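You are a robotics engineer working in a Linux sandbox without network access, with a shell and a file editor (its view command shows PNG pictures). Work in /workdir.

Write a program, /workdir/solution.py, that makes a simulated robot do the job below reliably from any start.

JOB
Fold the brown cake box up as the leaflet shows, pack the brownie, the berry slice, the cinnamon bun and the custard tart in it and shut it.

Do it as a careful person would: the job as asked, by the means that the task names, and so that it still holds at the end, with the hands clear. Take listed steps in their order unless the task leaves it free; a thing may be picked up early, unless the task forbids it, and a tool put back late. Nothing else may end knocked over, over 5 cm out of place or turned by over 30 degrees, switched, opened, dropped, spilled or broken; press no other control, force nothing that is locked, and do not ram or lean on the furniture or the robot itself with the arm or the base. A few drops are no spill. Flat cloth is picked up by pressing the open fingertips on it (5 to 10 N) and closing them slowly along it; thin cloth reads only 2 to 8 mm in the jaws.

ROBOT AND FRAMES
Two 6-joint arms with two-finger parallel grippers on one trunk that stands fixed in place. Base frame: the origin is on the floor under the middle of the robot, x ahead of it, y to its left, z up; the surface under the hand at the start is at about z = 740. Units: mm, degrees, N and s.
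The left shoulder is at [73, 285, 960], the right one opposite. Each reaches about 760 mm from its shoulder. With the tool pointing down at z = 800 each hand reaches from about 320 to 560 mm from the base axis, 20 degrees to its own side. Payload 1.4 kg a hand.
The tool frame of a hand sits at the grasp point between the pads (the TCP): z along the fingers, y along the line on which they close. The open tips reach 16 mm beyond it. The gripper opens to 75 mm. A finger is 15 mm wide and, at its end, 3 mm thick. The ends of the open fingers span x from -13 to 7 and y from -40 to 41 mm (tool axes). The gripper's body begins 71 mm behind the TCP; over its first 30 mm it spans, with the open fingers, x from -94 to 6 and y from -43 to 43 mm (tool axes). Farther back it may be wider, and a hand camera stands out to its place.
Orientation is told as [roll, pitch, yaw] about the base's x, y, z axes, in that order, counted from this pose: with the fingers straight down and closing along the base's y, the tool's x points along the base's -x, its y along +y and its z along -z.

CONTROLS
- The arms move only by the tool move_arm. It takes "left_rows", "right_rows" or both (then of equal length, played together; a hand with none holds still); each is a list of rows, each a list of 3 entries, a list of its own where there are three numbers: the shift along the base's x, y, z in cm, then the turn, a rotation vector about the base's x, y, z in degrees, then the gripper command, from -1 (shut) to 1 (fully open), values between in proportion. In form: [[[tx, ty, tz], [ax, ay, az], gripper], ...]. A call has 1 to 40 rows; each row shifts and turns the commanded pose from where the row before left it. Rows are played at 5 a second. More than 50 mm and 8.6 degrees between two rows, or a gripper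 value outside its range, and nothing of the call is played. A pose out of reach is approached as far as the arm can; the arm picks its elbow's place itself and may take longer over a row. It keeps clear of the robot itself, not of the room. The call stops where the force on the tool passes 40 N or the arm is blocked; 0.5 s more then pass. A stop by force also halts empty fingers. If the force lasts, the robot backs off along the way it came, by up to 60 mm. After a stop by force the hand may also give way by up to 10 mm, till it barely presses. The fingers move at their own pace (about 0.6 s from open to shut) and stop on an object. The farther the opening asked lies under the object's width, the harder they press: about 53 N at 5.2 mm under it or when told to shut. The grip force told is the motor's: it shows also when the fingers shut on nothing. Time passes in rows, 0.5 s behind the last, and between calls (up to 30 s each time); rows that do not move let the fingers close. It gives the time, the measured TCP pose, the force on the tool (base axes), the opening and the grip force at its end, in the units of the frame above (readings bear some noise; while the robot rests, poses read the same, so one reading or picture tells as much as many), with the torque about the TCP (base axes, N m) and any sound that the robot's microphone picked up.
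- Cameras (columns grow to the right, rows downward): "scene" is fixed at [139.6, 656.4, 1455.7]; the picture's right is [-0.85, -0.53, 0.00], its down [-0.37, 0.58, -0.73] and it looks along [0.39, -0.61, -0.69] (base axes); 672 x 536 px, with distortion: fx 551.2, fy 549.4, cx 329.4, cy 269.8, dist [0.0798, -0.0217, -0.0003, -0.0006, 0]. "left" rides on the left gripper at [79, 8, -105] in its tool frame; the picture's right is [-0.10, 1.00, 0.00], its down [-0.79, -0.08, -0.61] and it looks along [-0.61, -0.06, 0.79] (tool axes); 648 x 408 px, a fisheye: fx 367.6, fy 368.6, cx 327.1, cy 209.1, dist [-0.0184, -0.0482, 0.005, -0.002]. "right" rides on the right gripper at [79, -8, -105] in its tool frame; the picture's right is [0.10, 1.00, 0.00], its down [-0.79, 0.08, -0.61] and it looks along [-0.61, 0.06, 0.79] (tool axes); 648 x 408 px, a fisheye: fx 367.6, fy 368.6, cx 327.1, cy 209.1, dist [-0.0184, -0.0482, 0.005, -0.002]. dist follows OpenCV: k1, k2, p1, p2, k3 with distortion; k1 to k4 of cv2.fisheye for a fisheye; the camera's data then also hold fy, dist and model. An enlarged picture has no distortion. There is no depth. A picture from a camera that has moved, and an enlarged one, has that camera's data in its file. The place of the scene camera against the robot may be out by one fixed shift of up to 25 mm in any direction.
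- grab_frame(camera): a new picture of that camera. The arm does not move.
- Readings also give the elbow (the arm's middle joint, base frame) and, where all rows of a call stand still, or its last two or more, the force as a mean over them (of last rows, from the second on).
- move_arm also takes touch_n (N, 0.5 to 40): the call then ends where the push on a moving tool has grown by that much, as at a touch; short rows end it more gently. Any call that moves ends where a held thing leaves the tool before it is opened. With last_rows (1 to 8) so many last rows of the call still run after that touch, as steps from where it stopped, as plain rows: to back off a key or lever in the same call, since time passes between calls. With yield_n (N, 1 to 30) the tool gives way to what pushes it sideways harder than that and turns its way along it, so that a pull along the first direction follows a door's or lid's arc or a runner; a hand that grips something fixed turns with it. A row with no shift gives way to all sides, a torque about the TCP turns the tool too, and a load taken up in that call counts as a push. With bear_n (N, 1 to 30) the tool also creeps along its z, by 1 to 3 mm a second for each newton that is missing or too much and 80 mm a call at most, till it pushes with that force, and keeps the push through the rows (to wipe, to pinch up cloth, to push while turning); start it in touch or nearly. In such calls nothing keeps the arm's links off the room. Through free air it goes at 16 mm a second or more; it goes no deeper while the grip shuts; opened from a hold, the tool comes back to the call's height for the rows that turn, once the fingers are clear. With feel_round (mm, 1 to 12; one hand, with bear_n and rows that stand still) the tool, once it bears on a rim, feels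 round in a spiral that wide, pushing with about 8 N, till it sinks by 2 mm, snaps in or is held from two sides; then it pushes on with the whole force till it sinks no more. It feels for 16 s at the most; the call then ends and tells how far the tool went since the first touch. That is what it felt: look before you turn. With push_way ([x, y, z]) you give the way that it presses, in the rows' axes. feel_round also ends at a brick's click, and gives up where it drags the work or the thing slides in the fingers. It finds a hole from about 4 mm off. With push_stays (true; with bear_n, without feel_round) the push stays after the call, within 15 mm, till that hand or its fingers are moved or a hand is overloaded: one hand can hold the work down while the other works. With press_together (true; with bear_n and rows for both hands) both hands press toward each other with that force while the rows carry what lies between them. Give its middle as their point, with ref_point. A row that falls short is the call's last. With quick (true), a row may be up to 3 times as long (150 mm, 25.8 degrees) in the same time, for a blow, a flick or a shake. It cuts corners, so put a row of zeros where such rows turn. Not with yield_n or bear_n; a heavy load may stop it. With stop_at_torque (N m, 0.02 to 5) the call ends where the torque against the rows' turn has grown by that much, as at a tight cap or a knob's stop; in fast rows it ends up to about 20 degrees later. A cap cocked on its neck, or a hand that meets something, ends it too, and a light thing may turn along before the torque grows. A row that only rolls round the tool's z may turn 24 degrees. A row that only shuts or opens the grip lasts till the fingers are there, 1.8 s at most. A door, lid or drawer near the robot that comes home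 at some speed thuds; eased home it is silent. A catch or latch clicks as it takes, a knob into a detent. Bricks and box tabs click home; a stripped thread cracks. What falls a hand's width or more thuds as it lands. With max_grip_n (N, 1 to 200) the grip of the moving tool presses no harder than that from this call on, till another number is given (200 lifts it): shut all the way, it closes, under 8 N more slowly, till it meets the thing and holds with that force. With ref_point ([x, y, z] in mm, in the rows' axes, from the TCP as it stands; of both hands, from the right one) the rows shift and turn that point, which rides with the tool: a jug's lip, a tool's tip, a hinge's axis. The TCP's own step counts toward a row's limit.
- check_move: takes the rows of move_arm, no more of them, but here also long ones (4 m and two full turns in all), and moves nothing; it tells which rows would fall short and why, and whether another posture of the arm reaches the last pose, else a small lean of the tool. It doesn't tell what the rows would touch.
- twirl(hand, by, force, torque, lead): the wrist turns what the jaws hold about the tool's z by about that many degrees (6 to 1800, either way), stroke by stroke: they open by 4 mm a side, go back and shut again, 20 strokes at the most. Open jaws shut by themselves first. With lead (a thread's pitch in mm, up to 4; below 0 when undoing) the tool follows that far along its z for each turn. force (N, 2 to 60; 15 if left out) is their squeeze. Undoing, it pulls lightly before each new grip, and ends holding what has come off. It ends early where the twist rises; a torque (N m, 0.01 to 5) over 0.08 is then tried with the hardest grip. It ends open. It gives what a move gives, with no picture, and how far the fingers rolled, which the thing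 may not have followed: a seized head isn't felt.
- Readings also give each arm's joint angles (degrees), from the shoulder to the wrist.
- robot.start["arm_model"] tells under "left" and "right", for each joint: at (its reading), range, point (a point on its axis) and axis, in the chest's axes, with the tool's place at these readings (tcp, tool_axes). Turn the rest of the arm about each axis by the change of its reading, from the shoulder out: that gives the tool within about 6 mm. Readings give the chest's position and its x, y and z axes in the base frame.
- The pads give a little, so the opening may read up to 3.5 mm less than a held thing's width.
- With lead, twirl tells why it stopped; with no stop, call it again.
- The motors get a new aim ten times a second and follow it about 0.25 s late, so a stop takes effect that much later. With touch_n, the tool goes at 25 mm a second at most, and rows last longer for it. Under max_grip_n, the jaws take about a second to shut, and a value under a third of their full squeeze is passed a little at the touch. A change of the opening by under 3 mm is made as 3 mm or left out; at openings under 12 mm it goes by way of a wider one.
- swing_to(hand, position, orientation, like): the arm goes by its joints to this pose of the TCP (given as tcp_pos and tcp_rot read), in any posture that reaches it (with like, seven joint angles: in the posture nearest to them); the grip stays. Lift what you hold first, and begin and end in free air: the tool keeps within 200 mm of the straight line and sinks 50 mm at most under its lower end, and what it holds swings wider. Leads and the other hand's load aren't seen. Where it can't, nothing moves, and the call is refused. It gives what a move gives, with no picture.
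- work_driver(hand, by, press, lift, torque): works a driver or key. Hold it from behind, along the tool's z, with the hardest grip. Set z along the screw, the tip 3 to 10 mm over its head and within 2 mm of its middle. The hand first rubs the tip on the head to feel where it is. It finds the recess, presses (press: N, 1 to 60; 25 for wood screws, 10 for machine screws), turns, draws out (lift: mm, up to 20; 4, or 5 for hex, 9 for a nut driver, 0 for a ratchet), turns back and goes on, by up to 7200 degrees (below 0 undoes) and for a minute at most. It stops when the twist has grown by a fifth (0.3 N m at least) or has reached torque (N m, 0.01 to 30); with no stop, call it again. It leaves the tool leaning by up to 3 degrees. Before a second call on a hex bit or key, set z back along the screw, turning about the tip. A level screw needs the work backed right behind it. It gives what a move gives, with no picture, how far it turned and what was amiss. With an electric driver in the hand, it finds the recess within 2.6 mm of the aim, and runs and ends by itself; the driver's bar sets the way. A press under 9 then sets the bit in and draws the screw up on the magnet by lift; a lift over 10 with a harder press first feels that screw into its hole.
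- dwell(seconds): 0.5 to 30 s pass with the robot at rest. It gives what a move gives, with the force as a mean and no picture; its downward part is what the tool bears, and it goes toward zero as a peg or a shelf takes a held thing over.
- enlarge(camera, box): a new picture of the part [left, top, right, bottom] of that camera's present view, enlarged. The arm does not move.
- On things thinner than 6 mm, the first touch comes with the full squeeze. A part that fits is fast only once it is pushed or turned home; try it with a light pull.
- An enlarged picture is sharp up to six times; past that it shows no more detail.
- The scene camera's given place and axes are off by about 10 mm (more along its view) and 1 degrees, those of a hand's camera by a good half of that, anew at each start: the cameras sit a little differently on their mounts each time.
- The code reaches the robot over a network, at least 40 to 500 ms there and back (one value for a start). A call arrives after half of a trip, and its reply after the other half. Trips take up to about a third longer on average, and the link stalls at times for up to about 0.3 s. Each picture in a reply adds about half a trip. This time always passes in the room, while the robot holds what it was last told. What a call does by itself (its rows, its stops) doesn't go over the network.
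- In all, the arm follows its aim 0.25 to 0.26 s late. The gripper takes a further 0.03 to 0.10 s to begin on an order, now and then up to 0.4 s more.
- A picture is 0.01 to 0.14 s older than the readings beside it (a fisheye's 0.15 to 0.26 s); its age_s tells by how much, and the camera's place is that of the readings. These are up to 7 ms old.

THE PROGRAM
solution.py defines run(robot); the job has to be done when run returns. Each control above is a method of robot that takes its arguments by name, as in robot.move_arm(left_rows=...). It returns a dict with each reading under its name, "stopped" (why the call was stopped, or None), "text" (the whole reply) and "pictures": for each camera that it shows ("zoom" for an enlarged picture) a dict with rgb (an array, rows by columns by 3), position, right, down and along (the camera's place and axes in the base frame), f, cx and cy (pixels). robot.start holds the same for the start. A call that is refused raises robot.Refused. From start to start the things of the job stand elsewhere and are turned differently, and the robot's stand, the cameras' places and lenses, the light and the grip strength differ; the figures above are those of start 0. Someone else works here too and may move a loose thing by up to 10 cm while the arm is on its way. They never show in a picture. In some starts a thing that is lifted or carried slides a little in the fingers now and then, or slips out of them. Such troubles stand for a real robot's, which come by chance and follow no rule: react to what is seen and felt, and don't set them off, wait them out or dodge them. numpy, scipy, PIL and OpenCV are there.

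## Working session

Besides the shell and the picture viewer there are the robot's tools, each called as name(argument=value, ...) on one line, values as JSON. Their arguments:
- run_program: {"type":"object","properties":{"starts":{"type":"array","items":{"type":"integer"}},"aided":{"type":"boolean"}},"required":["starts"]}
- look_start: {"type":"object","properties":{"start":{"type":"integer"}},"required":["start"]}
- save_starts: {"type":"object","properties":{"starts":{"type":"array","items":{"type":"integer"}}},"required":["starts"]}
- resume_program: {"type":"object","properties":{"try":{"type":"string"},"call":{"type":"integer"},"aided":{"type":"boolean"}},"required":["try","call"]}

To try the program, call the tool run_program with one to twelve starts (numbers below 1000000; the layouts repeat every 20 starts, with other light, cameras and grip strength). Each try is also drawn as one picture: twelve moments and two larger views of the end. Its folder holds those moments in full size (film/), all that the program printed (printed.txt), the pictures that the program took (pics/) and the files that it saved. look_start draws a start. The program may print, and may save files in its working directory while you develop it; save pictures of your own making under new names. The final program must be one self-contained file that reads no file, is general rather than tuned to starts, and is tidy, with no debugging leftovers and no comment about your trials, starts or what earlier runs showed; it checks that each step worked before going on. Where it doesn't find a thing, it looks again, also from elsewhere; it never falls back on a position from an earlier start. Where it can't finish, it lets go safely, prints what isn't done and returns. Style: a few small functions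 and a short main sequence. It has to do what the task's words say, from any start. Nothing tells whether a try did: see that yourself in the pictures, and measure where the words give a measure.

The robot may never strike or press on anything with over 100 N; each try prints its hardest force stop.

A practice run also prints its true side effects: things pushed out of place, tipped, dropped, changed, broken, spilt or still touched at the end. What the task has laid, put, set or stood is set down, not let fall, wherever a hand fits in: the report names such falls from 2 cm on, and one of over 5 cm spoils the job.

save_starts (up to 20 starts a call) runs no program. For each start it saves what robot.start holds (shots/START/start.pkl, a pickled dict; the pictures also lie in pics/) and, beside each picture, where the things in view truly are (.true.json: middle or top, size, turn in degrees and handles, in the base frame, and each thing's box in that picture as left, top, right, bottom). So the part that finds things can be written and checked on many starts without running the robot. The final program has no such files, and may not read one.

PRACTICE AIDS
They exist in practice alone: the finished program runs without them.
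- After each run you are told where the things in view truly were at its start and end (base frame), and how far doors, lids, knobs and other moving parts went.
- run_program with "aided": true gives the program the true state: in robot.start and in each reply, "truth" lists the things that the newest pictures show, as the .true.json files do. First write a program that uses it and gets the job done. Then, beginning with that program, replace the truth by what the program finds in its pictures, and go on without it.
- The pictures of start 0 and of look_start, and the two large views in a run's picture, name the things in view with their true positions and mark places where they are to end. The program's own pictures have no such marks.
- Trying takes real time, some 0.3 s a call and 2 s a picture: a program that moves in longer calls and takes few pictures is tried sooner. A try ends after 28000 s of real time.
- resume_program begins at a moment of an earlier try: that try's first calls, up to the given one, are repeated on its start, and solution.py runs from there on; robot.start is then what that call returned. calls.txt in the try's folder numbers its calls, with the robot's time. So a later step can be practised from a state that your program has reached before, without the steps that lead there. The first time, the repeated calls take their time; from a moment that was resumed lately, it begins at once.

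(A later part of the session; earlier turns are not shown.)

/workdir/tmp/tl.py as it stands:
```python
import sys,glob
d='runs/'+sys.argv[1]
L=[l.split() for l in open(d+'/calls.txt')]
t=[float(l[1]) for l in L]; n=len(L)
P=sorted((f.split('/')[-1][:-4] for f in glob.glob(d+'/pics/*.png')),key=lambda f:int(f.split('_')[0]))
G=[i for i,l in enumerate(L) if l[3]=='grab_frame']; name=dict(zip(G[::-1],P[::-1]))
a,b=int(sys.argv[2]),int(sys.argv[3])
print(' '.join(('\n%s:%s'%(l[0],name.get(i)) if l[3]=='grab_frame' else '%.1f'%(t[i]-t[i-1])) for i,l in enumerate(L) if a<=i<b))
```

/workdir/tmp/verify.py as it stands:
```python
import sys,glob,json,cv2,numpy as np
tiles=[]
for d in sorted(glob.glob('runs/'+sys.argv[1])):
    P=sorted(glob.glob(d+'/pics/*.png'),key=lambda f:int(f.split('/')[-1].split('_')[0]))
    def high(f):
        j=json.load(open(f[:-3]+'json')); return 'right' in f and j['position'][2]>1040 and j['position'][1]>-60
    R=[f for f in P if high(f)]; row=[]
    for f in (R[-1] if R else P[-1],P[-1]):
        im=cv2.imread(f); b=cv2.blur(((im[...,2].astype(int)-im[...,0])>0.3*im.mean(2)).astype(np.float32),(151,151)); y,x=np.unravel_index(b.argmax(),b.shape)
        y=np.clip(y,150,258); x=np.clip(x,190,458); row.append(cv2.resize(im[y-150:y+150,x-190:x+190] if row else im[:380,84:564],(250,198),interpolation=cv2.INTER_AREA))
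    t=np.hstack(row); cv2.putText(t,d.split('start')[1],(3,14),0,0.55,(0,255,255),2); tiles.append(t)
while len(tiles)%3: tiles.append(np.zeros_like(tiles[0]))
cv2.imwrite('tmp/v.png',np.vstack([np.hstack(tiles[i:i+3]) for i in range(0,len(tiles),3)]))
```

View /workdir/tmp/v.png

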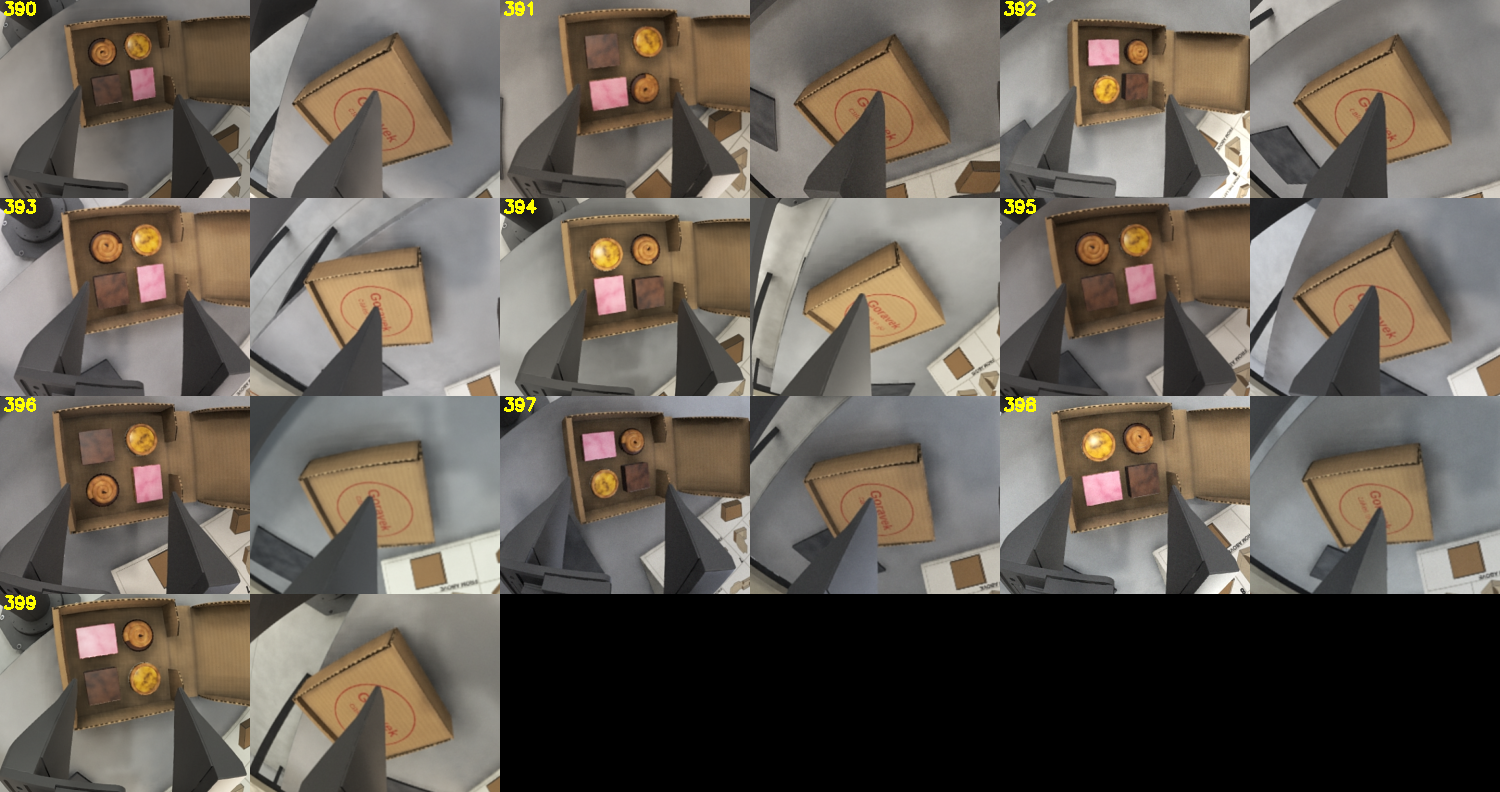

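View /workdir/runs/130_start399/film.png

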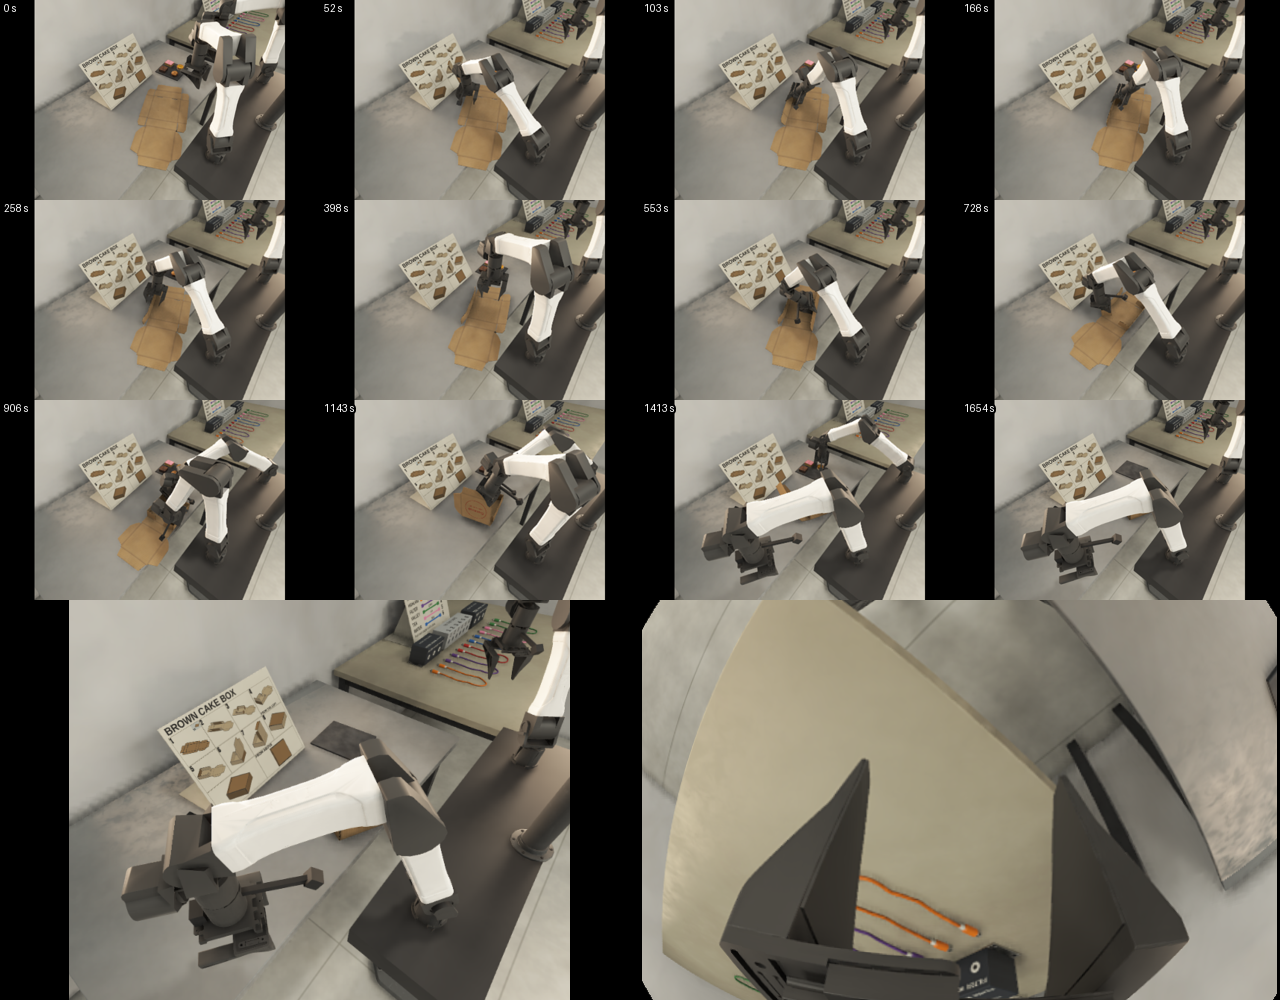

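run_program(starts=[400,401,402,403,404,405,406,407,408,409])

```text
start 400: the program ran to its end; ended at 1535 s after 615 calls; force stops 1, the hardest at 50 N; side effects: berry slice broken; picture: runs/131_start400/film.png
truly, at the start (base frame, mm): brown cake box middle [326.0, 50.0, 741.0], turned -36.0 degrees; brownie middle [448.0, -179.0, 759.0], turned -60.0 degrees; brown cake box inside top [327.0, 51.0, 743.0], turned -36.0 degrees; berry slice middle [490.0, -258.0, 759.0], turned -66.0 degrees; cinnamon bun middle [365.0, -223.0, 761.0], turned -43.0 degrees; custard tart middle [407.0, -300.0, 759.0], turned -63.0 degrees; brown cake box front wall middle [258.0, -46.0, 741.0], turned to -0.0 degrees (shut 90.0, open 0.0); brown cake box wall top middle [241.0, -69.0, 741.0], turned to -0.0 degrees (shut 90.0, open 0.0); brown cake box left front ear middle [167.0, 20.0, 741.0], turned to -0.0 degrees (shut 90.0, open 0.0); brown cake box left side middle [235.0, 115.0, 741.0], turned to 0.0 degrees (shut 90.0, open 0.0); brown cake box inner wall middle [224.0, -92.0, 741.0], turned to 0.0 degrees (shut 90.0, open 0.0); serving slate middle [428.0, -240.0, 744.0], turned -63.0 degrees; brown cake box right front ear middle [349.0, -111.0, 741.0], turned to -0.0 degrees (shut 90.0, open 0.0); brown cake box right side middle [417.0, -16.0, 741.0], turned to 0.0 degrees (shut 90.0, open 0.0); brown cake box back wall middle [395.0, 145.0, 741.0], turned to -0.0 degrees (shut 90.0, open 0.0); brown cake box left back ear middle [304.0, 210.0, 741.0], turned to 0.0 degrees (shut 90.0, open 0.0)
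truly, at the end (base frame, mm): serving slate middle [428.0, -240.0, 744.0], turned -63.0 degrees; brown cake box left back ear middle [351.0, 209.0, 767.0], turned to 89.5 degrees (shut 90.0, open 0.0)
truly, parts that move: brown cake box front wall turns from 90 (shut) to 0 (open) degrees: -0 at the start, -0 to 90.6 on the way, 89.5 at the end; brown cake box wall top turns from 90 (shut) to 0 (open) degrees: -0 at the start, -0 to 98.2 on the way, 84.8 at the end; brown cake box left front ear turns from 90 (shut) to 0 (open) degrees: -0 at the start, -1.3 to 162.7 on the way, 89.6 at the end; brown cake box left side turns from 90 (shut) to 0 (open) degrees: 0 at the start, 0 to 134.5 on the way, 89.6 at the end; brown cake box inner wall turns from 90 (shut) to 0 (open) degrees: 0 at the start, 0 to 109.1 on the way, 94.4 at the end; brown cake box right front ear turns from 90 (shut) to 0 (open) degrees: -0 at the start, -22.8 to 162.9 on the way, 89.6 at the end; brown cake box right side turns from 90 (shut) to 0 (open) degrees: 0 at the start, 0 to 148.1 on the way, 89.6 at the end; brown cake box back wall turns from 90 (shut) to 0 (open) degrees: -0 at the start, -1.9 to 90.5 on the way, 87.7 at the end
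Another try to crease the right side wall: the left hand ran into something.
The box is folded, packed and shut.

start 401: the program ran to its end; ended at 1395 s after 652 calls; force stops 0; side effects: none; picture: runs/131_start401/film.png
truly, at the start (base frame, mm): brown cake box middle [342.0, 42.0, 741.0], turned 4.0 degrees; brownie middle [450.0, -200.0, 759.0], turned 31.0 degrees; brown cake box inside top [342.0, 44.0, 743.0], turned 4.0 degrees; berry slice middle [529.0, -158.0, 759.0], turned 25.0 degrees; cinnamon bun middle [495.0, -283.0, 761.0], turned 48.0 degrees; custard tart middle [572.0, -240.0, 759.0], turned 28.0 degrees; brown cake box inner wall middle [355.0, -132.0, 741.0], turned to 0.0 degrees (shut 90.0, open 0.0); brown cake box left side middle [230.0, 34.0, 741.0], turned to -0.0 degrees (shut 90.0, open 0.0); brown cake box wall top middle [353.0, -104.0, 741.0], turned to -0.0 degrees (shut 90.0, open 0.0); brown cake box front wall middle [351.0, -75.0, 741.0], turned to -0.0 degrees (shut 90.0, open 0.0); brown cake box left front ear middle [239.0, -83.0, 741.0], turned to -0.0 degrees (shut 90.0, open 0.0); brown cake box left back ear middle [222.0, 151.0, 741.0], turned to 0.0 degrees (shut 90.0, open 0.0); brown cake box back wall middle [334.0, 159.0, 741.0], turned to -0.0 degrees (shut 90.0, open 0.0); serving slate middle [512.0, -220.0, 744.0], turned 28.0 degrees; brown cake box right side middle [454.0, 50.0, 741.0], turned to 0.0 degrees (shut 90.0, open 0.0); brown cake box right front ear middle [463.0, -67.0, 741.0], turned to -0.0 degrees (shut 90.0, open 0.0)
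truly, at the end (base frame, mm): brown cake box left back ear middle [366.0, 194.0, 767.0], turned to 89.5 degrees (shut 90.0, open 0.0)
truly, parts that move: brown cake box inner wall turns from 90 (shut) to 0 (open) degrees: 0 at the start, 0 to 109.3 on the way, 95.2 at the end; brown cake box left side turns from 90 (shut) to 0 (open) degrees: -0 at the start, -0 to 130.7 on the way, 89.6 at the end; brown cake box wall top turns from 90 (shut) to 0 (open) degrees: -0 at the start, -0 to 97.5 on the way, 83.9 at the end; brown cake box front wall turns from 90 (shut) to 0 (open) degrees: -0 at the start, -0 to 90.7 on the way, 89.5 at the end; brown cake box left front ear turns from 90 (shut) to 0 (open) degrees: -0 at the start, -0 to 163.4 on the way, 89.6 at the end; brown cake box left back ear turns from 90 (shut) to 0 (open) degrees: 0 at the start, 0 to 166.3 on the way, 89.5 at the end; brown cake box back wall turns from 90 (shut) to 0 (open) degrees: -0 at the start, -1.9 to 90.5 on the way, 87.7 at the end; brown cake box right side turns from 90 (shut) to 0 (open) degrees: 0 at the start, 0 to 148.8 on the way, 89.6 at the end
The box is folded, packed and shut.

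start 402: the program ran to its end; ended at 1334 s after 576 calls; force stops 0; side effects: none; picture: runs/131_start402/film.png
truly, at the start (base frame, mm): brown cake box middle [469.0, 113.0, 741.0], turned 15.0 degrees; brownie middle [667.0, -244.0, 759.0], turned 168.0 degrees; brown cake box inside top [469.0, 115.0, 743.0], turned 15.0 degrees; berry slice middle [581.0, -223.0, 759.0], turned 162.0 degrees; cinnamon bun middle [690.0, -153.0, 761.0], turned -175.0 degrees; custard tart middle [604.0, -133.0, 759.0], turned 165.0 degrees; brown cake box left side middle [361.0, 84.0, 741.0], turned to 0.0 degrees (shut 90.0, open 0.0); brown cake box left back ear middle [331.0, 196.0, 741.0], turned to 0.0 degrees (shut 90.0, open 0.0); brown cake box left front ear middle [392.0, -30.0, 741.0], turned to -0.0 degrees (shut 90.0, open 0.0); brown cake box back wall middle [439.0, 226.0, 741.0], turned to -0.0 degrees (shut 90.0, open 0.0); brown cake box left lid wing middle [310.0, 311.0, 741.0], turned to 0.0 degrees (shut 90.0, open 0.0); brown cake box front wall middle [500.0, 0.0, 741.0], turned to -0.0 degrees (shut 90.0, open 0.0); brown cake box lid middle [409.0, 334.0, 741.0], turned to 0.0 degrees (shut 90.0, open 0.0); brown cake box wall top middle [508.0, -28.0, 741.0], turned to -0.0 degrees (shut 90.0, open 0.0); brown cake box inner wall middle [515.0, -55.0, 741.0], turned to 0.0 degrees (shut 90.0, open 0.0); brown cake box right side middle [578.0, 143.0, 741.0], turned to 0.0 degrees (shut 90.0, open 0.0)
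truly, at the end (base frame, mm): brown cake box middle [383.0, 92.0, 741.0], turned -26.0 degrees
truly, parts that move: brown cake box left side turns from 90 (shut) to 0 (open) degrees: 0 at the start, 0 to 132.8 on the way, 89.6 at the end; brown cake box left back ear turns from 90 (shut) to 0 (open) degrees: 0 at the start, 0 to 166.3 on the way, 89.5 at the end; brown cake box left front ear turns from 90 (shut) to 0 (open) degrees: -0 at the start, -0 to 163.6 on the way, 89.6 at the end; brown cake box back wall turns from 90 (shut) to 0 (open) degrees: -0 at the start, -1.2 to 90.5 on the way, 87.7 at the end; brown cake box left lid wing turns from 90 (shut) to 0 (open) degrees: 0 at the start, 0 to 172 on the way, 96.3 at the end; brown cake box front wall turns from 90 (shut) to 0 (open) degrees: -0 at the start, -0 to 90.6 on the way, 89.5 at the end; brown cake box lid turns from 90 (shut) to 0 (open) degrees: 0 at the start, -1 to 103.1 on the way, 94.5 at the end; brown cake box wall top turns from 90 (shut) to 0 (open) degrees: -0 at the start, -0 to 97.9 on the way, 83.5 at the end
The box is folded, packed and shut.

start 403: the program ran to its end; ended at 1362 s after 629 calls; force stops 0; side effects: none; picture: runs/131_start403/film.png
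truly, at the start (base frame, mm): brown cake box middle [283.0, -35.0, 741.0], turned -13.0 degrees; brownie middle [447.0, -247.0, 759.0], turned -48.0 degrees; brown cake box inside top [284.0, -34.0, 743.0], turned -13.0 degrees; berry slice middle [503.0, -316.0, 759.0], turned -54.0 degrees; cinnamon bun middle [374.0, -307.0, 761.0], turned -31.0 degrees; custard tart middle [430.0, -374.0, 759.0], turned -51.0 degrees; brown cake box back wall middle [309.0, 79.0, 741.0], turned to -0.0 degrees (shut 90.0, open 0.0); brown cake box left side middle [174.0, -11.0, 741.0], turned to 0.0 degrees (shut 90.0, open 0.0); brown cake box right side middle [393.0, -60.0, 741.0], turned to 0.0 degrees (shut 90.0, open 0.0); brown cake box front wall middle [258.0, -150.0, 741.0], turned to -0.0 degrees (shut 90.0, open 0.0); brown cake box left back ear middle [200.0, 103.0, 741.0], turned to 0.0 degrees (shut 90.0, open 0.0); brown cake box right back ear middle [418.0, 54.0, 741.0], turned to 0.0 degrees (shut 90.0, open 0.0); brown cake box wall top middle [251.0, -178.0, 741.0], turned to -0.0 degrees (shut 90.0, open 0.0); brown cake box left front ear middle [148.0, -125.0, 741.0], turned to -0.0 degrees (shut 90.0, open 0.0); brown cake box inner wall middle [245.0, -206.0, 741.0], turned to 0.0 degrees (shut 90.0, open 0.0); serving slate middle [439.0, -311.0, 744.0], turned -51.0 degrees
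truly, at the end (base frame, mm): brown cake box middle [385.0, 95.0, 741.0], turned -25.0 degrees; brown cake box inside top [386.0, 96.0, 743.0], turned -25.0 degrees; serving slate middle [439.0, -311.0, 744.0], turned -51.0 degrees
truly, parts that move: brown cake box back wall turns from 90 (shut) to 0 (open) degrees: -0 at the start, -1.4 to 90.5 on the way, 87.7 at the end; brown cake box left side turns from 90 (shut) to 0 (open) degrees: 0 at the start, 0 to 133.3 on the way, 89.9 at the end; brown cake box right side turns from 90 (shut) to 0 (open) degrees: 0 at the start, 0 to 149.6 on the way, 89.6 at the end; brown cake box front wall turns from 90 (shut) to 0 (open) degrees: -0 at the start, -0 to 90.5 on the way, 89.5 at the end; brown cake box left back ear turns from 90 (shut) to 0 (open) degrees: 0 at the start, 0 to 165.4 on the way, 89.5 at the end; brown cake box right back ear turns from 90 (shut) to 0 (open) degrees: 0 at the start, -26.4 to 161.5 on the way, 89.5 at the end; brown cake box wall top turns from 90 (shut) to 0 (open) degrees: -0 at the start, -0 to 97.9 on the way, 83.4 at the end; brown cake box left front ear turns from 90 (shut) to 0 (open) degrees: -0 at the start, -0 to 163.2 on the way, 89.6 at the end
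The box is folded, packed and shut.

start 404: the program ran to its end; ended at 1287 s after 616 calls; force stops 0; side effects: none; picture: runs/131_start404/film.png
truly, at the start (base frame, mm): brown cake box middle [300.0, 149.0, 741.0], turned 22.0 degrees; brownie middle [419.0, -92.0, 759.0], turned -3.0 degrees; brown cake box inside top [299.0, 151.0, 743.0], turned 22.0 degrees; berry slice middle [508.0, -101.0, 759.0], turned -9.0 degrees; cinnamon bun middle [410.0, -186.0, 761.0], turned 14.0 degrees; custard tart middle [498.0, -193.0, 759.0], turned -6.0 degrees; serving slate middle [459.0, -143.0, 744.0], turned -6.0 degrees; brown cake box inner wall middle [365.0, -13.0, 741.0], turned to -0.0 degrees (shut 90.0, open 0.0); brown cake box left side middle [196.0, 107.0, 741.0], turned to 0.0 degrees (shut 90.0, open 0.0); brown cake box wall top middle [354.0, 13.0, 741.0], turned to -0.0 degrees (shut 90.0, open 0.0); brown cake box left front ear middle [240.0, -2.0, 741.0], turned to -0.0 degrees (shut 90.0, open 0.0); brown cake box front wall middle [344.0, 40.0, 741.0], turned to -0.0 degrees (shut 90.0, open 0.0); brown cake box left back ear middle [153.0, 216.0, 741.0], turned to 0.0 degrees (shut 90.0, open 0.0); brown cake box back wall middle [257.0, 258.0, 741.0], turned to -0.0 degrees (shut 90.0, open 0.0); brown cake box right side middle [404.0, 191.0, 741.0], turned to 0.0 degrees (shut 90.0, open 0.0); brown cake box right front ear middle [448.0, 81.0, 741.0], turned to -0.0 degrees (shut 90.0, open 0.0)
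truly, at the end (base frame, mm): brown cake box left back ear middle [315.0, 213.0, 767.0], turned to 89.6 degrees (shut 90.0, open 0.0); brown cake box back wall middle [373.0, 222.0, 767.0], turned to 87.7 degrees (shut 90.0, open 0.0)
truly, parts that move: brown cake box inner wall turns from 90 (shut) to 0 (open) degrees: -0 at the start, -0 to 108.2 on the way, 94.7 at the end; brown cake box left side turns from 90 (shut) to 0 (open) degrees: 0 at the start, 0 to 130.9 on the way, 89.6 at the end; brown cake box wall top turns from 90 (shut) to 0 (open) degrees: -0 at the start, -0 to 96.5 on the way, 84.5 at the end; brown cake box left front ear turns from 90 (shut) to 0 (open) degrees: -0 at the start, -0 to 165.5 on the way, 89.6 at the end; brown cake box front wall turns from 90 (shut) to 0 (open) degrees: -0 at the start, -0 to 90.8 on the way, 89.5 at the end; brown cake box left back ear turns from 90 (shut) to 0 (open) degrees: 0 at the start, 0 to 165 on the way, 89.6 at the end; brown cake box back wall turns from 90 (shut) to 0 (open) degrees: -0 at the start, -1.8 to 90.5 on the way, 87.7 at the end; brown cake box right side turns from 90 (shut) to 0 (open) degrees: 0 at the start, 0 to 148.6 on the way, 89.6 at the end
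The box is folded, packed and shut.

start 405: the program ran to its end; ended at 1473 s after 630 calls; force stops 0; side effects: none; picture: runs/131_start405/film.png
truly, at the start (base frame, mm): brown cake box middle [423.0, 241.0, 741.0], turned 2.0 degrees; brownie middle [516.0, -66.0, 759.0], turned -34.0 degrees; brown cake box inside top [423.0, 242.0, 743.0], turned 2.0 degrees; berry slice middle [587.0, -119.0, 759.0], turned -40.0 degrees; cinnamon bun middle [459.0, -141.0, 761.0], turned -17.0 degrees; custard tart middle [531.0, -193.0, 759.0], turned -37.0 degrees; brown cake box left side middle [311.0, 237.0, 741.0], turned to 0.0 degrees (shut 90.0, open 0.0); brown cake box left front ear middle [315.0, 120.0, 741.0], turned to -0.0 degrees (shut 90.0, open 0.0); brown cake box front wall middle [426.0, 123.0, 741.0], turned to -0.0 degrees (shut 90.0, open 0.0); brown cake box wall top middle [427.0, 94.0, 741.0], turned to -0.0 degrees (shut 90.0, open 0.0); brown cake box inner wall middle [428.0, 66.0, 741.0], turned to 0.0 degrees (shut 90.0, open 0.0); brown cake box left back ear middle [308.0, 354.0, 741.0], turned to 0.0 degrees (shut 90.0, open 0.0); brown cake box back wall middle [420.0, 358.0, 741.0], turned to -0.0 degrees (shut 90.0, open 0.0); brown cake box right side middle [535.0, 244.0, 741.0], turned to 0.0 degrees (shut 90.0, open 0.0); brown cake box right front ear middle [538.0, 126.0, 741.0], turned to -0.0 degrees (shut 90.0, open 0.0); brown cake box right back ear middle [532.0, 360.0, 741.0], turned to 0.0 degrees (shut 90.0, open 0.0)
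truly, at the end (base frame, mm): 
truly, parts that move: brown cake box left side turns from 90 (shut) to 0 (open) degrees: 0 at the start, 0 to 128.9 on the way, 89.6 at the end; brown cake box left front ear turns from 90 (shut) to 0 (open) degrees: -0 at the start, -0 to 165.5 on the way, 89.6 at the end; brown cake box front wall turns from 90 (shut) to 0 (open) degrees: -0 at the start, -0 to 90.7 on the way, 89.5 at the end; brown cake box wall top turns from 90 (shut) to 0 (open) degrees: -0 at the start, -0 to 98.2 on the way, 84.8 at the end; brown cake box inner wall turns from 90 (shut) to 0 (open) degrees: 0 at the start, 0 to 109 on the way, 94.4 at the end; brown cake box left back ear turns from 90 (shut) to 0 (open) degrees: 0 at the start, 0 to 166.3 on the way, 89.5 at the end; brown cake box back wall turns from 90 (shut) to 0 (open) degrees: -0 at the start, -2 to 90.5 on the way, 87.7 at the end; brown cake box right side turns from 90 (shut) to 0 (open) degrees: 0 at the start, 0 to 149.2 on the way, 89.6 at the end
Another try to pack a cake: the custard tart is not where it was.
The box is folded, packed and shut.

start 406: the program ran to its end; ended at 1614 s after 753 calls; force stops 2, the hardest at 40 N; side effects: none; picture: runs/131_start406/film.png
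truly, at the start (base frame, mm): brown cake box middle [374.0, 293.0, 741.0], turned -22.0 degrees; brownie middle [354.0, -113.0, 759.0], turned 72.0 degrees; brown cake box inside top [375.0, 295.0, 743.0], turned -22.0 degrees; berry slice middle [384.0, -29.0, 759.0], turned 66.0 degrees; cinnamon bun middle [442.0, -145.0, 761.0], turned 89.0 degrees; custard tart middle [471.0, -63.0, 759.0], turned 69.0 degrees; brown cake box front wall middle [330.0, 185.0, 741.0], turned to -0.0 degrees (shut 90.0, open 0.0); brown cake box wall top middle [319.0, 158.0, 741.0], turned to -0.0 degrees (shut 90.0, open 0.0); brown cake box inner wall middle [309.0, 132.0, 741.0], turned to 0.0 degrees (shut 90.0, open 0.0); brown cake box left front ear middle [226.0, 227.0, 741.0], turned to -0.0 degrees (shut 90.0, open 0.0); brown cake box right front ear middle [434.0, 142.0, 741.0], turned to -0.0 degrees (shut 90.0, open 0.0); brown cake box left side middle [270.0, 336.0, 741.0], turned to 0.0 degrees (shut 90.0, open 0.0); brown cake box right side middle [478.0, 251.0, 741.0], turned to 0.0 degrees (shut 90.0, open 0.0); brown cake box back wall middle [419.0, 402.0, 741.0], turned to -0.0 degrees (shut 90.0, open 0.0); brown cake box left back ear middle [315.0, 444.0, 741.0], turned to 0.0 degrees (shut 90.0, open 0.0); brown cake box right back ear middle [522.0, 359.0, 741.0], turned to 0.0 degrees (shut 90.0, open 0.0)
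truly, at the end (base frame, mm): brown cake box left back ear middle [339.0, 232.0, 767.0], turned to 89.5 degrees (shut 90.0, open 0.0); brown cake box back wall middle [397.0, 240.0, 767.0], turned to 87.7 degrees (shut 90.0, open 0.0)
truly, parts that move: brown cake box front wall turns from 90 (shut) to 0 (open) degrees: -0 at the start, -0 to 90.7 on the way, 89.5 at the end; brown cake box wall top turns from 90 (shut) to 0 (open) degrees: -0 at the start, -0 to 98.2 on the way, 83.7 at the end; brown cake box inner wall turns from 90 (shut) to 0 (open) degrees: 0 at the start, 0 to 109.7 on the way, 95.4 at the end; brown cake box left front ear turns from 90 (shut) to 0 (open) degrees: -0 at the start, -0 to 161.7 on the way, 89.6 at the end; brown cake box right front ear turns from 90 (shut) to 0 (open) degrees: -0 at the start, -23 to 162.8 on the way, 89.6 at the end; brown cake box left side turns from 90 (shut) to 0 (open) degrees: 0 at the start, 0 to 128.3 on the way, 90 at the end; brown cake box right side turns from 90 (shut) to 0 (open) degrees: 0 at the start, 0 to 148.7 on the way, 89.6 at the end; brown cake box back wall turns from 90 (shut) to 0 (open) degrees: -0 at the start, -1.4 to 90.5 on the way, 87.7 at the end
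Another try to raise the right side wall: the left hand ran into something.
Another try to raise the right side wall: the left hand ran into something.
The box is folded, packed and shut.

start 407: the program ran to its end; ended at 1413 s after 623 calls; force stops 1, the hardest at 40 N; side effects: none; picture: runs/131_start407/film.png
truly, at the start (base frame, mm): brown cake box middle [458.0, 45.0, 741.0], turned -2.0 degrees; brownie middle [534.0, -316.0, 759.0], turned -176.0 degrees; brown cake box inside top [458.0, 47.0, 743.0], turned -2.0 degrees; berry slice middle [445.0, -317.0, 759.0], turned 178.0 degrees; cinnamon bun middle [533.0, -222.0, 761.0], turned -159.0 degrees; custard tart middle [445.0, -224.0, 759.0], turned -179.0 degrees; brown cake box left side middle [346.0, 49.0, 741.0], turned to 0.0 degrees (shut 90.0, open 0.0); brown cake box left front ear middle [343.0, -69.0, 741.0], turned to -0.0 degrees (shut 90.0, open 0.0); brown cake box left back ear middle [350.0, 165.0, 741.0], turned to 0.0 degrees (shut 90.0, open 0.0); brown cake box inner wall middle [453.0, -129.0, 741.0], turned to 0.0 degrees (shut 90.0, open 0.0); serving slate middle [489.0, -270.0, 744.0], turned -179.0 degrees; brown cake box wall top middle [454.0, -101.0, 741.0], turned to -0.0 degrees (shut 90.0, open 0.0); brown cake box front wall middle [455.0, -72.0, 741.0], turned to -0.0 degrees (shut 90.0, open 0.0); brown cake box back wall middle [462.0, 163.0, 741.0], turned to -0.0 degrees (shut 90.0, open 0.0); brown cake box left lid wing middle [363.0, 281.0, 741.0], turned to 0.0 degrees (shut 90.0, open 0.0); brown cake box right front ear middle [567.0, -75.0, 741.0], turned to -0.0 degrees (shut 90.0, open 0.0)
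truly, at the end (base frame, mm): brown cake box left back ear middle [368.0, 191.0, 767.0], turned to 89.5 degrees (shut 90.0, open 0.0); serving slate middle [489.0, -270.0, 744.0], turned -179.0 degrees
truly, parts that move: brown cake box left side turns from 90 (shut) to 0 (open) degrees: 0 at the start, 0 to 133.4 on the way, 90.1 at the end; brown cake box left front ear turns from 90 (shut) to 0 (open) degrees: -0 at the start, -0 to 163.9 on the way, 89.6 at the end; brown cake box left back ear turns from 90 (shut) to 0 (open) degrees: 0 at the start, 0 to 163.9 on the way, 89.5 at the end; brown cake box inner wall turns from 90 (shut) to 0 (open) degrees: 0 at the start, 0 to 108.3 on the way, 95.3 at the end; brown cake box wall top turns from 90 (shut) to 0 (open) degrees: -0 at the start, -0 to 98.3 on the way, 83.9 at the end; brown cake box front wall turns from 90 (shut) to 0 (open) degrees: -0 at the start, -0 to 90.6 on the way, 89.5 at the end; brown cake box back wall turns from 90 (shut) to 0 (open) degrees: -0 at the start, -1.4 to 90.5 on the way, 87.7 at the end; brown cake box left lid wing turns from 90 (shut) to 0 (open) degrees: 0 at the start, 0 to 172 on the way, 95.7 at the end
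Another try to raise the right side wall: the left hand ran into something.
Another try to pack a cake: the custard tart is not where it was.
The box is folded, packed and shut.

start 408: the program ran to its end; ended at 1263 s after 646 calls; force stops 1, the hardest at 40 N; side effects: none; picture: runs/131_start408/film.png
truly, at the start (base frame, mm): brown cake box middle [421.0, 246.0, 741.0], turned -10.0 degrees; brownie middle [485.0, -137.0, 759.0], turned -7.0 degrees; brown cake box inside top [421.0, 247.0, 743.0], turned -10.0 degrees; berry slice middle [573.0, -152.0, 759.0], turned -13.0 degrees; cinnamon bun middle [469.0, -230.0, 761.0], turned 10.0 degrees; custard tart middle [556.0, -244.0, 759.0], turned -10.0 degrees; brown cake box left front ear middle [290.0, 150.0, 741.0], turned to -0.0 degrees (shut 90.0, open 0.0); brown cake box inner wall middle [389.0, 74.0, 741.0], turned to 0.0 degrees (shut 90.0, open 0.0); brown cake box wall top middle [394.0, 102.0, 741.0], turned to -0.0 degrees (shut 90.0, open 0.0); brown cake box front wall middle [400.0, 130.0, 741.0], turned to -0.0 degrees (shut 90.0, open 0.0); brown cake box left side middle [311.0, 266.0, 741.0], turned to 0.0 degrees (shut 90.0, open 0.0); brown cake box right front ear middle [510.0, 110.0, 741.0], turned to -0.0 degrees (shut 90.0, open 0.0); serving slate middle [521.0, -191.0, 744.0], turned -10.0 degrees; brown cake box left back ear middle [332.0, 381.0, 741.0], turned to 0.0 degrees (shut 90.0, open 0.0); brown cake box right side middle [531.0, 225.0, 741.0], turned to 0.0 degrees (shut 90.0, open 0.0); brown cake box back wall middle [442.0, 361.0, 741.0], turned to -0.0 degrees (shut 90.0, open 0.0)
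truly, at the end (base frame, mm): brown cake box left back ear middle [350.0, 182.0, 767.0], turned to 89.6 degrees (shut 90.0, open 0.0)
truly, parts that move: brown cake box left front ear turns from 90 (shut) to 0 (open) degrees: -0 at the start, -0 to 162.6 on the way, 89.6 at the end; brown cake box inner wall turns from 90 (shut) to 0 (open) degrees: 0 at the start, 0 to 109.7 on the way, 96.4 at the end; brown cake box wall top turns from 90 (shut) to 0 (open) degrees: -0 at the start, -0 to 98.2 on the way, 82.7 at the end; brown cake box front wall turns from 90 (shut) to 0 (open) degrees: -0 at the start, -0 to 90.5 on the way, 89.5 at the end; brown cake box left side turns from 90 (shut) to 0 (open) degrees: 0 at the start, 0 to 131.7 on the way, 89.6 at the end; brown cake box right front ear turns from 90 (shut) to 0 (open) degrees: -0 at the start, -23.3 to 161.4 on the way, 89.6 at the end; brown cake box left back ear turns from 90 (shut) to 0 (open) degrees: 0 at the start, 0 to 166.2 on the way, 89.6 at the end; brown cake box right side turns from 90 (shut) to 0 (open) degrees: 0 at the start, 0 to 148.6 on the way, 89.6 at the end
Another try to raise the right side wall: the left hand ran into something.
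The box is folded, packed and shut.

start 409: the program ran to its end; ended at 1292 s after 666 calls; force stops 2, the hardest at 41 N; side effects: none; picture: runs/131_start409/film.png
truly, at the start (base frame, mm): brown cake box middle [364.0, 199.0, 741.0], turned 18.0 degrees; brownie middle [397.0, -235.0, 759.0], turned -59.0 degrees; brown cake box inside top [363.0, 201.0, 743.0], turned 18.0 degrees; berry slice middle [439.0, -313.0, 759.0], turned -65.0 degrees; cinnamon bun middle [314.0, -279.0, 761.0], turned -42.0 degrees; custard tart middle [356.0, -356.0, 759.0], turned -62.0 degrees; brown cake box left front ear middle [294.0, 53.0, 741.0], turned to -0.0 degrees (shut 90.0, open 0.0); serving slate middle [377.0, -296.0, 744.0], turned -62.0 degrees; brown cake box left side middle [257.0, 164.0, 741.0], turned to 0.0 degrees (shut 90.0, open 0.0); brown cake box front wall middle [400.0, 88.0, 741.0], turned to -0.0 degrees (shut 90.0, open 0.0); brown cake box wall top middle [409.0, 61.0, 741.0], turned to -0.0 degrees (shut 90.0, open 0.0); brown cake box inner wall middle [418.0, 34.0, 741.0], turned to 0.0 degrees (shut 90.0, open 0.0); brown cake box left back ear middle [221.0, 275.0, 741.0], turned to 0.0 degrees (shut 90.0, open 0.0); brown cake box right front ear middle [507.0, 123.0, 741.0], turned to -0.0 degrees (shut 90.0, open 0.0); brown cake box back wall middle [327.0, 311.0, 741.0], turned to -0.0 degrees (shut 90.0, open 0.0); brown cake box right side middle [470.0, 234.0, 741.0], turned to 0.0 degrees (shut 90.0, open 0.0)
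truly, at the end (base frame, mm): serving slate middle [377.0, -296.0, 744.0], turned -62.0 degrees
truly, parts that move: brown cake box left front ear turns from 90 (shut) to 0 (open) degrees: -0 at the start, -0.7 to 165 on the way, 89.6 at the end; brown cake box left side turns from 90 (shut) to 0 (open) degrees: 0 at the start, 0 to 131.2 on the way, 90.6 at the end; brown cake box front wall turns from 90 (shut) to 0 (open) degrees: -0 at the start, -0 to 90.8 on the way, 89.5 at the end; brown cake box wall top turns from 90 (shut) to 0 (open) degrees: -0 at the start, -0 to 98.2 on the way, 83.9 at the end; brown cake box inner wall turns from 90 (shut) to 0 (open) degrees: 0 at the start, 0 to 108.6 on the way, 95.3 at the end; brown cake box left back ear turns from 90 (shut) to 0 (open) degrees: 0 at the start, -0.8 to 165.2 on the way, 89.5 at the end; brown cake box right front ear turns from 90 (shut) to 0 (open) degrees: -0 at the start, -24.2 to 163.3 on the way, 89.6 at the end; brown cake box back wall turns from 90 (shut) to 0 (open) degrees: -0 at the start, -1 to 90.5 on the way, 87.7 at the end
Another try to raise the left side wall: the left hand ran into something.
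Another try to raise the left side wall: the left hand ran into something.
Another try to pack a cake: the berry slice is not where it was.
The box is folded, packed and shut.
```

```bash
cd /workdir && python3 tmp/verify.py '131_*'; python3 tmp/tl.py 131_start400 480 615; cat d3/sides.py
```

```text
5.8 1.1 1.2 2.4 1.2 1.6 2.3 2.2 5.8 
490:547_right 3.7 
492:549_right 2.7 
494:551_right 2.5 
496:553_right 4.4 
498:555_right 7.0 2.3 
501:558_right 1.8 1.1 1.3 1.3 1.9 1.2 5.8 1.2 1.2 1.2 2.3 4.2 1.2 1.2 2.4 1.2 1.1 1.2 1.2 1.6 2.2 2.2 4.7 
525:583_right 3.8 
527:585_right 4.9 2.3 
530:588_right 1.6 1.2 2.1 1.2 5.8 1.1 1.2 1.3 2.2 4.3 1.2 1.1 2.4 1.3 1.6 2.4 2.3 5.9 
549:608_right 3.8 
551:610_right 2.6 
553:612_right 2.5 
555:614_right 4.3 
557:616_right 6.6 2.2 
560:619_right 1.5 1.2 1.2 2.0 1.2 6.2 1.9 4.6 1.1 1.1 1.2 2.1 4.4 1.2 1.1 1.2 2.4 1.2 1.6 2.4 2.3 4.8 
583:643_right 7.0 
585:645_right 2.4 4.3 
588:648_left 2.3 1.1 8.6 1.7 4.5 3.5 2.1 3.3 
597:657_right 2.0 2.8 2.0 1.7 1.8 1.6 2.8 1.8 3.3 3.0 4.2 4.1 4.6 9.1 2.8 2.6 
614:675_left 8.4


# ---------------------------------------------------------------- the side walls

BITE = [[(-30, 85, 75, 0)], [(-18, 3, 75, -2), (-18, 3, 55, 42), (-55, 3, 75, 0), (-55, 3, 30, 42)]]


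def side_tracks(rig, s):
    return stances(rig, 'left', ('side', s), (0, -35, 35), (10, 20, 0), BITE)


def behind(angle, r, off=4):
    """The point, in a crease's frame, that lies off the middle of a wall at that angle, on its outer side."""
    c, s = np.cos(np.radians(angle)), np.sin(np.radians(angle))
    return r * c + off * s, 1.5 + r * s - off * c


def nip(hand, width, tilts, push, grip):
    """A small step in which the hand closes and tilts about its inner fingertip, which keeps bearing on the floor."""
    opening, at = max(width, hand.width() - 6), hand.tip(-1, 6)
    if tilts[0] > 0:  # the tilted hand eases off by what it presses too much
        push -= np.clip(-hand.push()[1] - push, 0, 10)
    hand.go(*[hand.stop(*at, (hand.width() + opening) / 2 + 6, tilt, force=(-push / 5, -push), opening=opening) for tilt in tilts], max_grip_n=grip)
    TRACE.append('%.0fN' % -hand.push()[1])  # DEBUG


def bend(hand, inside, push, steep):
    """Takes the wall by its edge, then, once it can be closed on, by its outer face."""
    for tilts in (range(0, 19, 3), (21, 24, 27), (31, 34), (37, 40), *[(40,)] * 3)[:7 if steep else 3]:
        if hand.width() > 1.1 * inside:
            nip(hand, inside, tilts, push, 12)
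    reach, start = -hand.tip()[0], hand.tilt()
    if steep and hand.width() < 1.1 * inside + 12 and reach > 25:
        for angle in (116, 124, 131, 138):
            x, z = np.subtract(behind(angle, 0.66 * reach, 1.5), (-reach, 4))
            if np.hypot(x, z) < hand.width() - 2:
                tilt = np.degrees(np.arctan2(z, x))
                nip(hand, np.hypot(x, z), np.linspace(start, tilt, int(abs(tilt - start) / 3) + 2)[1:], push, 28)
                start = tilt


def bite(rig, s, attempt):
    """One fingertip holds the floor down; the other pad takes a side wall, and the hand tilts and closes."""
    belief, name, tracks = rig.belief, ('side', s), side_tracks(rig, s)
    make_room(rig, [tracks], family(name))
    key = choose(rig, 'left', tracks, family(name))
    approach(rig, 'left', tracks, key)
    hand, angle = Stance(rig, 'left', belief.box(), name, *key), belief.angles()[name]
    inside, push = min(55, 68 - 51 * np.cos(np.radians(angle - 4))), 22 if angle < 28 else 17
    level = (-2.3, -3.3, -1.3)[attempt % 3] if angle < 4 else 0
    T = hand.pose(37.5 - inside, 3 + 0.65 * level, 75, level, 0)
    follow(rig, 'left', [(above(T, 75), 75), (above(T, 8), 75)], step=15, max_grip_n=200)
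    rig.settle('left', above(T, 8), 1.5)
    rig.go('left', T, step=4)
    press(rig, 'left', T, -push * Z, hand.corner(0 if angle < 4 else -1, 75), deepest=10)
    TRACE[:] = ['  bite %.0f:' % angle]  # DEBUG
    for _ in range(2 * (angle < 4)):  # lets the hand settle on both fingertips
        TRACE.append('(%.1f)' % hand.tilt())  # DEBUG
        hand.go(hand.stop(*hand.tip(0), 75, hand.tilt(), 0, (0, -push)))
        TRACE.append('(%.1f %.0fN)' % (hand.tilt(), hand.push()[1]))  # DEBUG
    belief.expect(name, min(angle + 15, 85), 18)
    rig.grip('left', 60, max_grip_n=12, wait=3)
    bend(hand, inside, push, angle > 28)
    print(*TRACE)  # DEBUG
    at, tilt, widths = hand.tip(-1, 6), hand.tilt(), [*np.arange(hand.width(), 75, 8), 75, 75]
    hand.go(*[hand.stop(*at, width + 6, tilt, force=(0, -5), opening=lag) for width, lag in zip(widths[1:], widths)],
            hand.stop(at[0], 45, 81, tilt, opening=75), hand.stop(*BITE[0][0]), step=20, max_grip_n=200)


TRACE = []  # DEBUG


def crease_tracks(most, box, angles):
    """Pinches the far side wall and lays it well over the floor."""
    for lean, c in product((0, 15, -15, 30), (-1, 1)):
        turn = [(box @ folded({('side', 1): a})['side', 1] @ tool_pose([108, 0, 1.5], rot(Z, lean) @ -X, c * Y), 0) for a in np.linspace(97, most, 9)]
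        T = turn[0][0]
        yield (lean, c), ([(back(T, 60), 75), (T, 75)], turn, turn[::-1], [(T, 40), (back(T, 60), 40)])


def crease_far_side(rig, attempt):
    tracks = partial(crease_tracks, 153)
    make_room(rig, [tracks], family(('side', 1)))
    roll_flap(rig, ('side', 1), tracks, 22)


def raise_sides(rig):
    until(rig, 'raise the right side wall', past(rig, ('side', 1), 66), partial(bite, rig, 1), 18)
    until(rig, 'crease the right side wall', past(rig, ('side', 1), 86.5), partial(crease_far_side, rig))
    until(rig, 'raise the left side wall', past(rig, ('side', -1), 71), partial(bite, rig, -1), 18)
```

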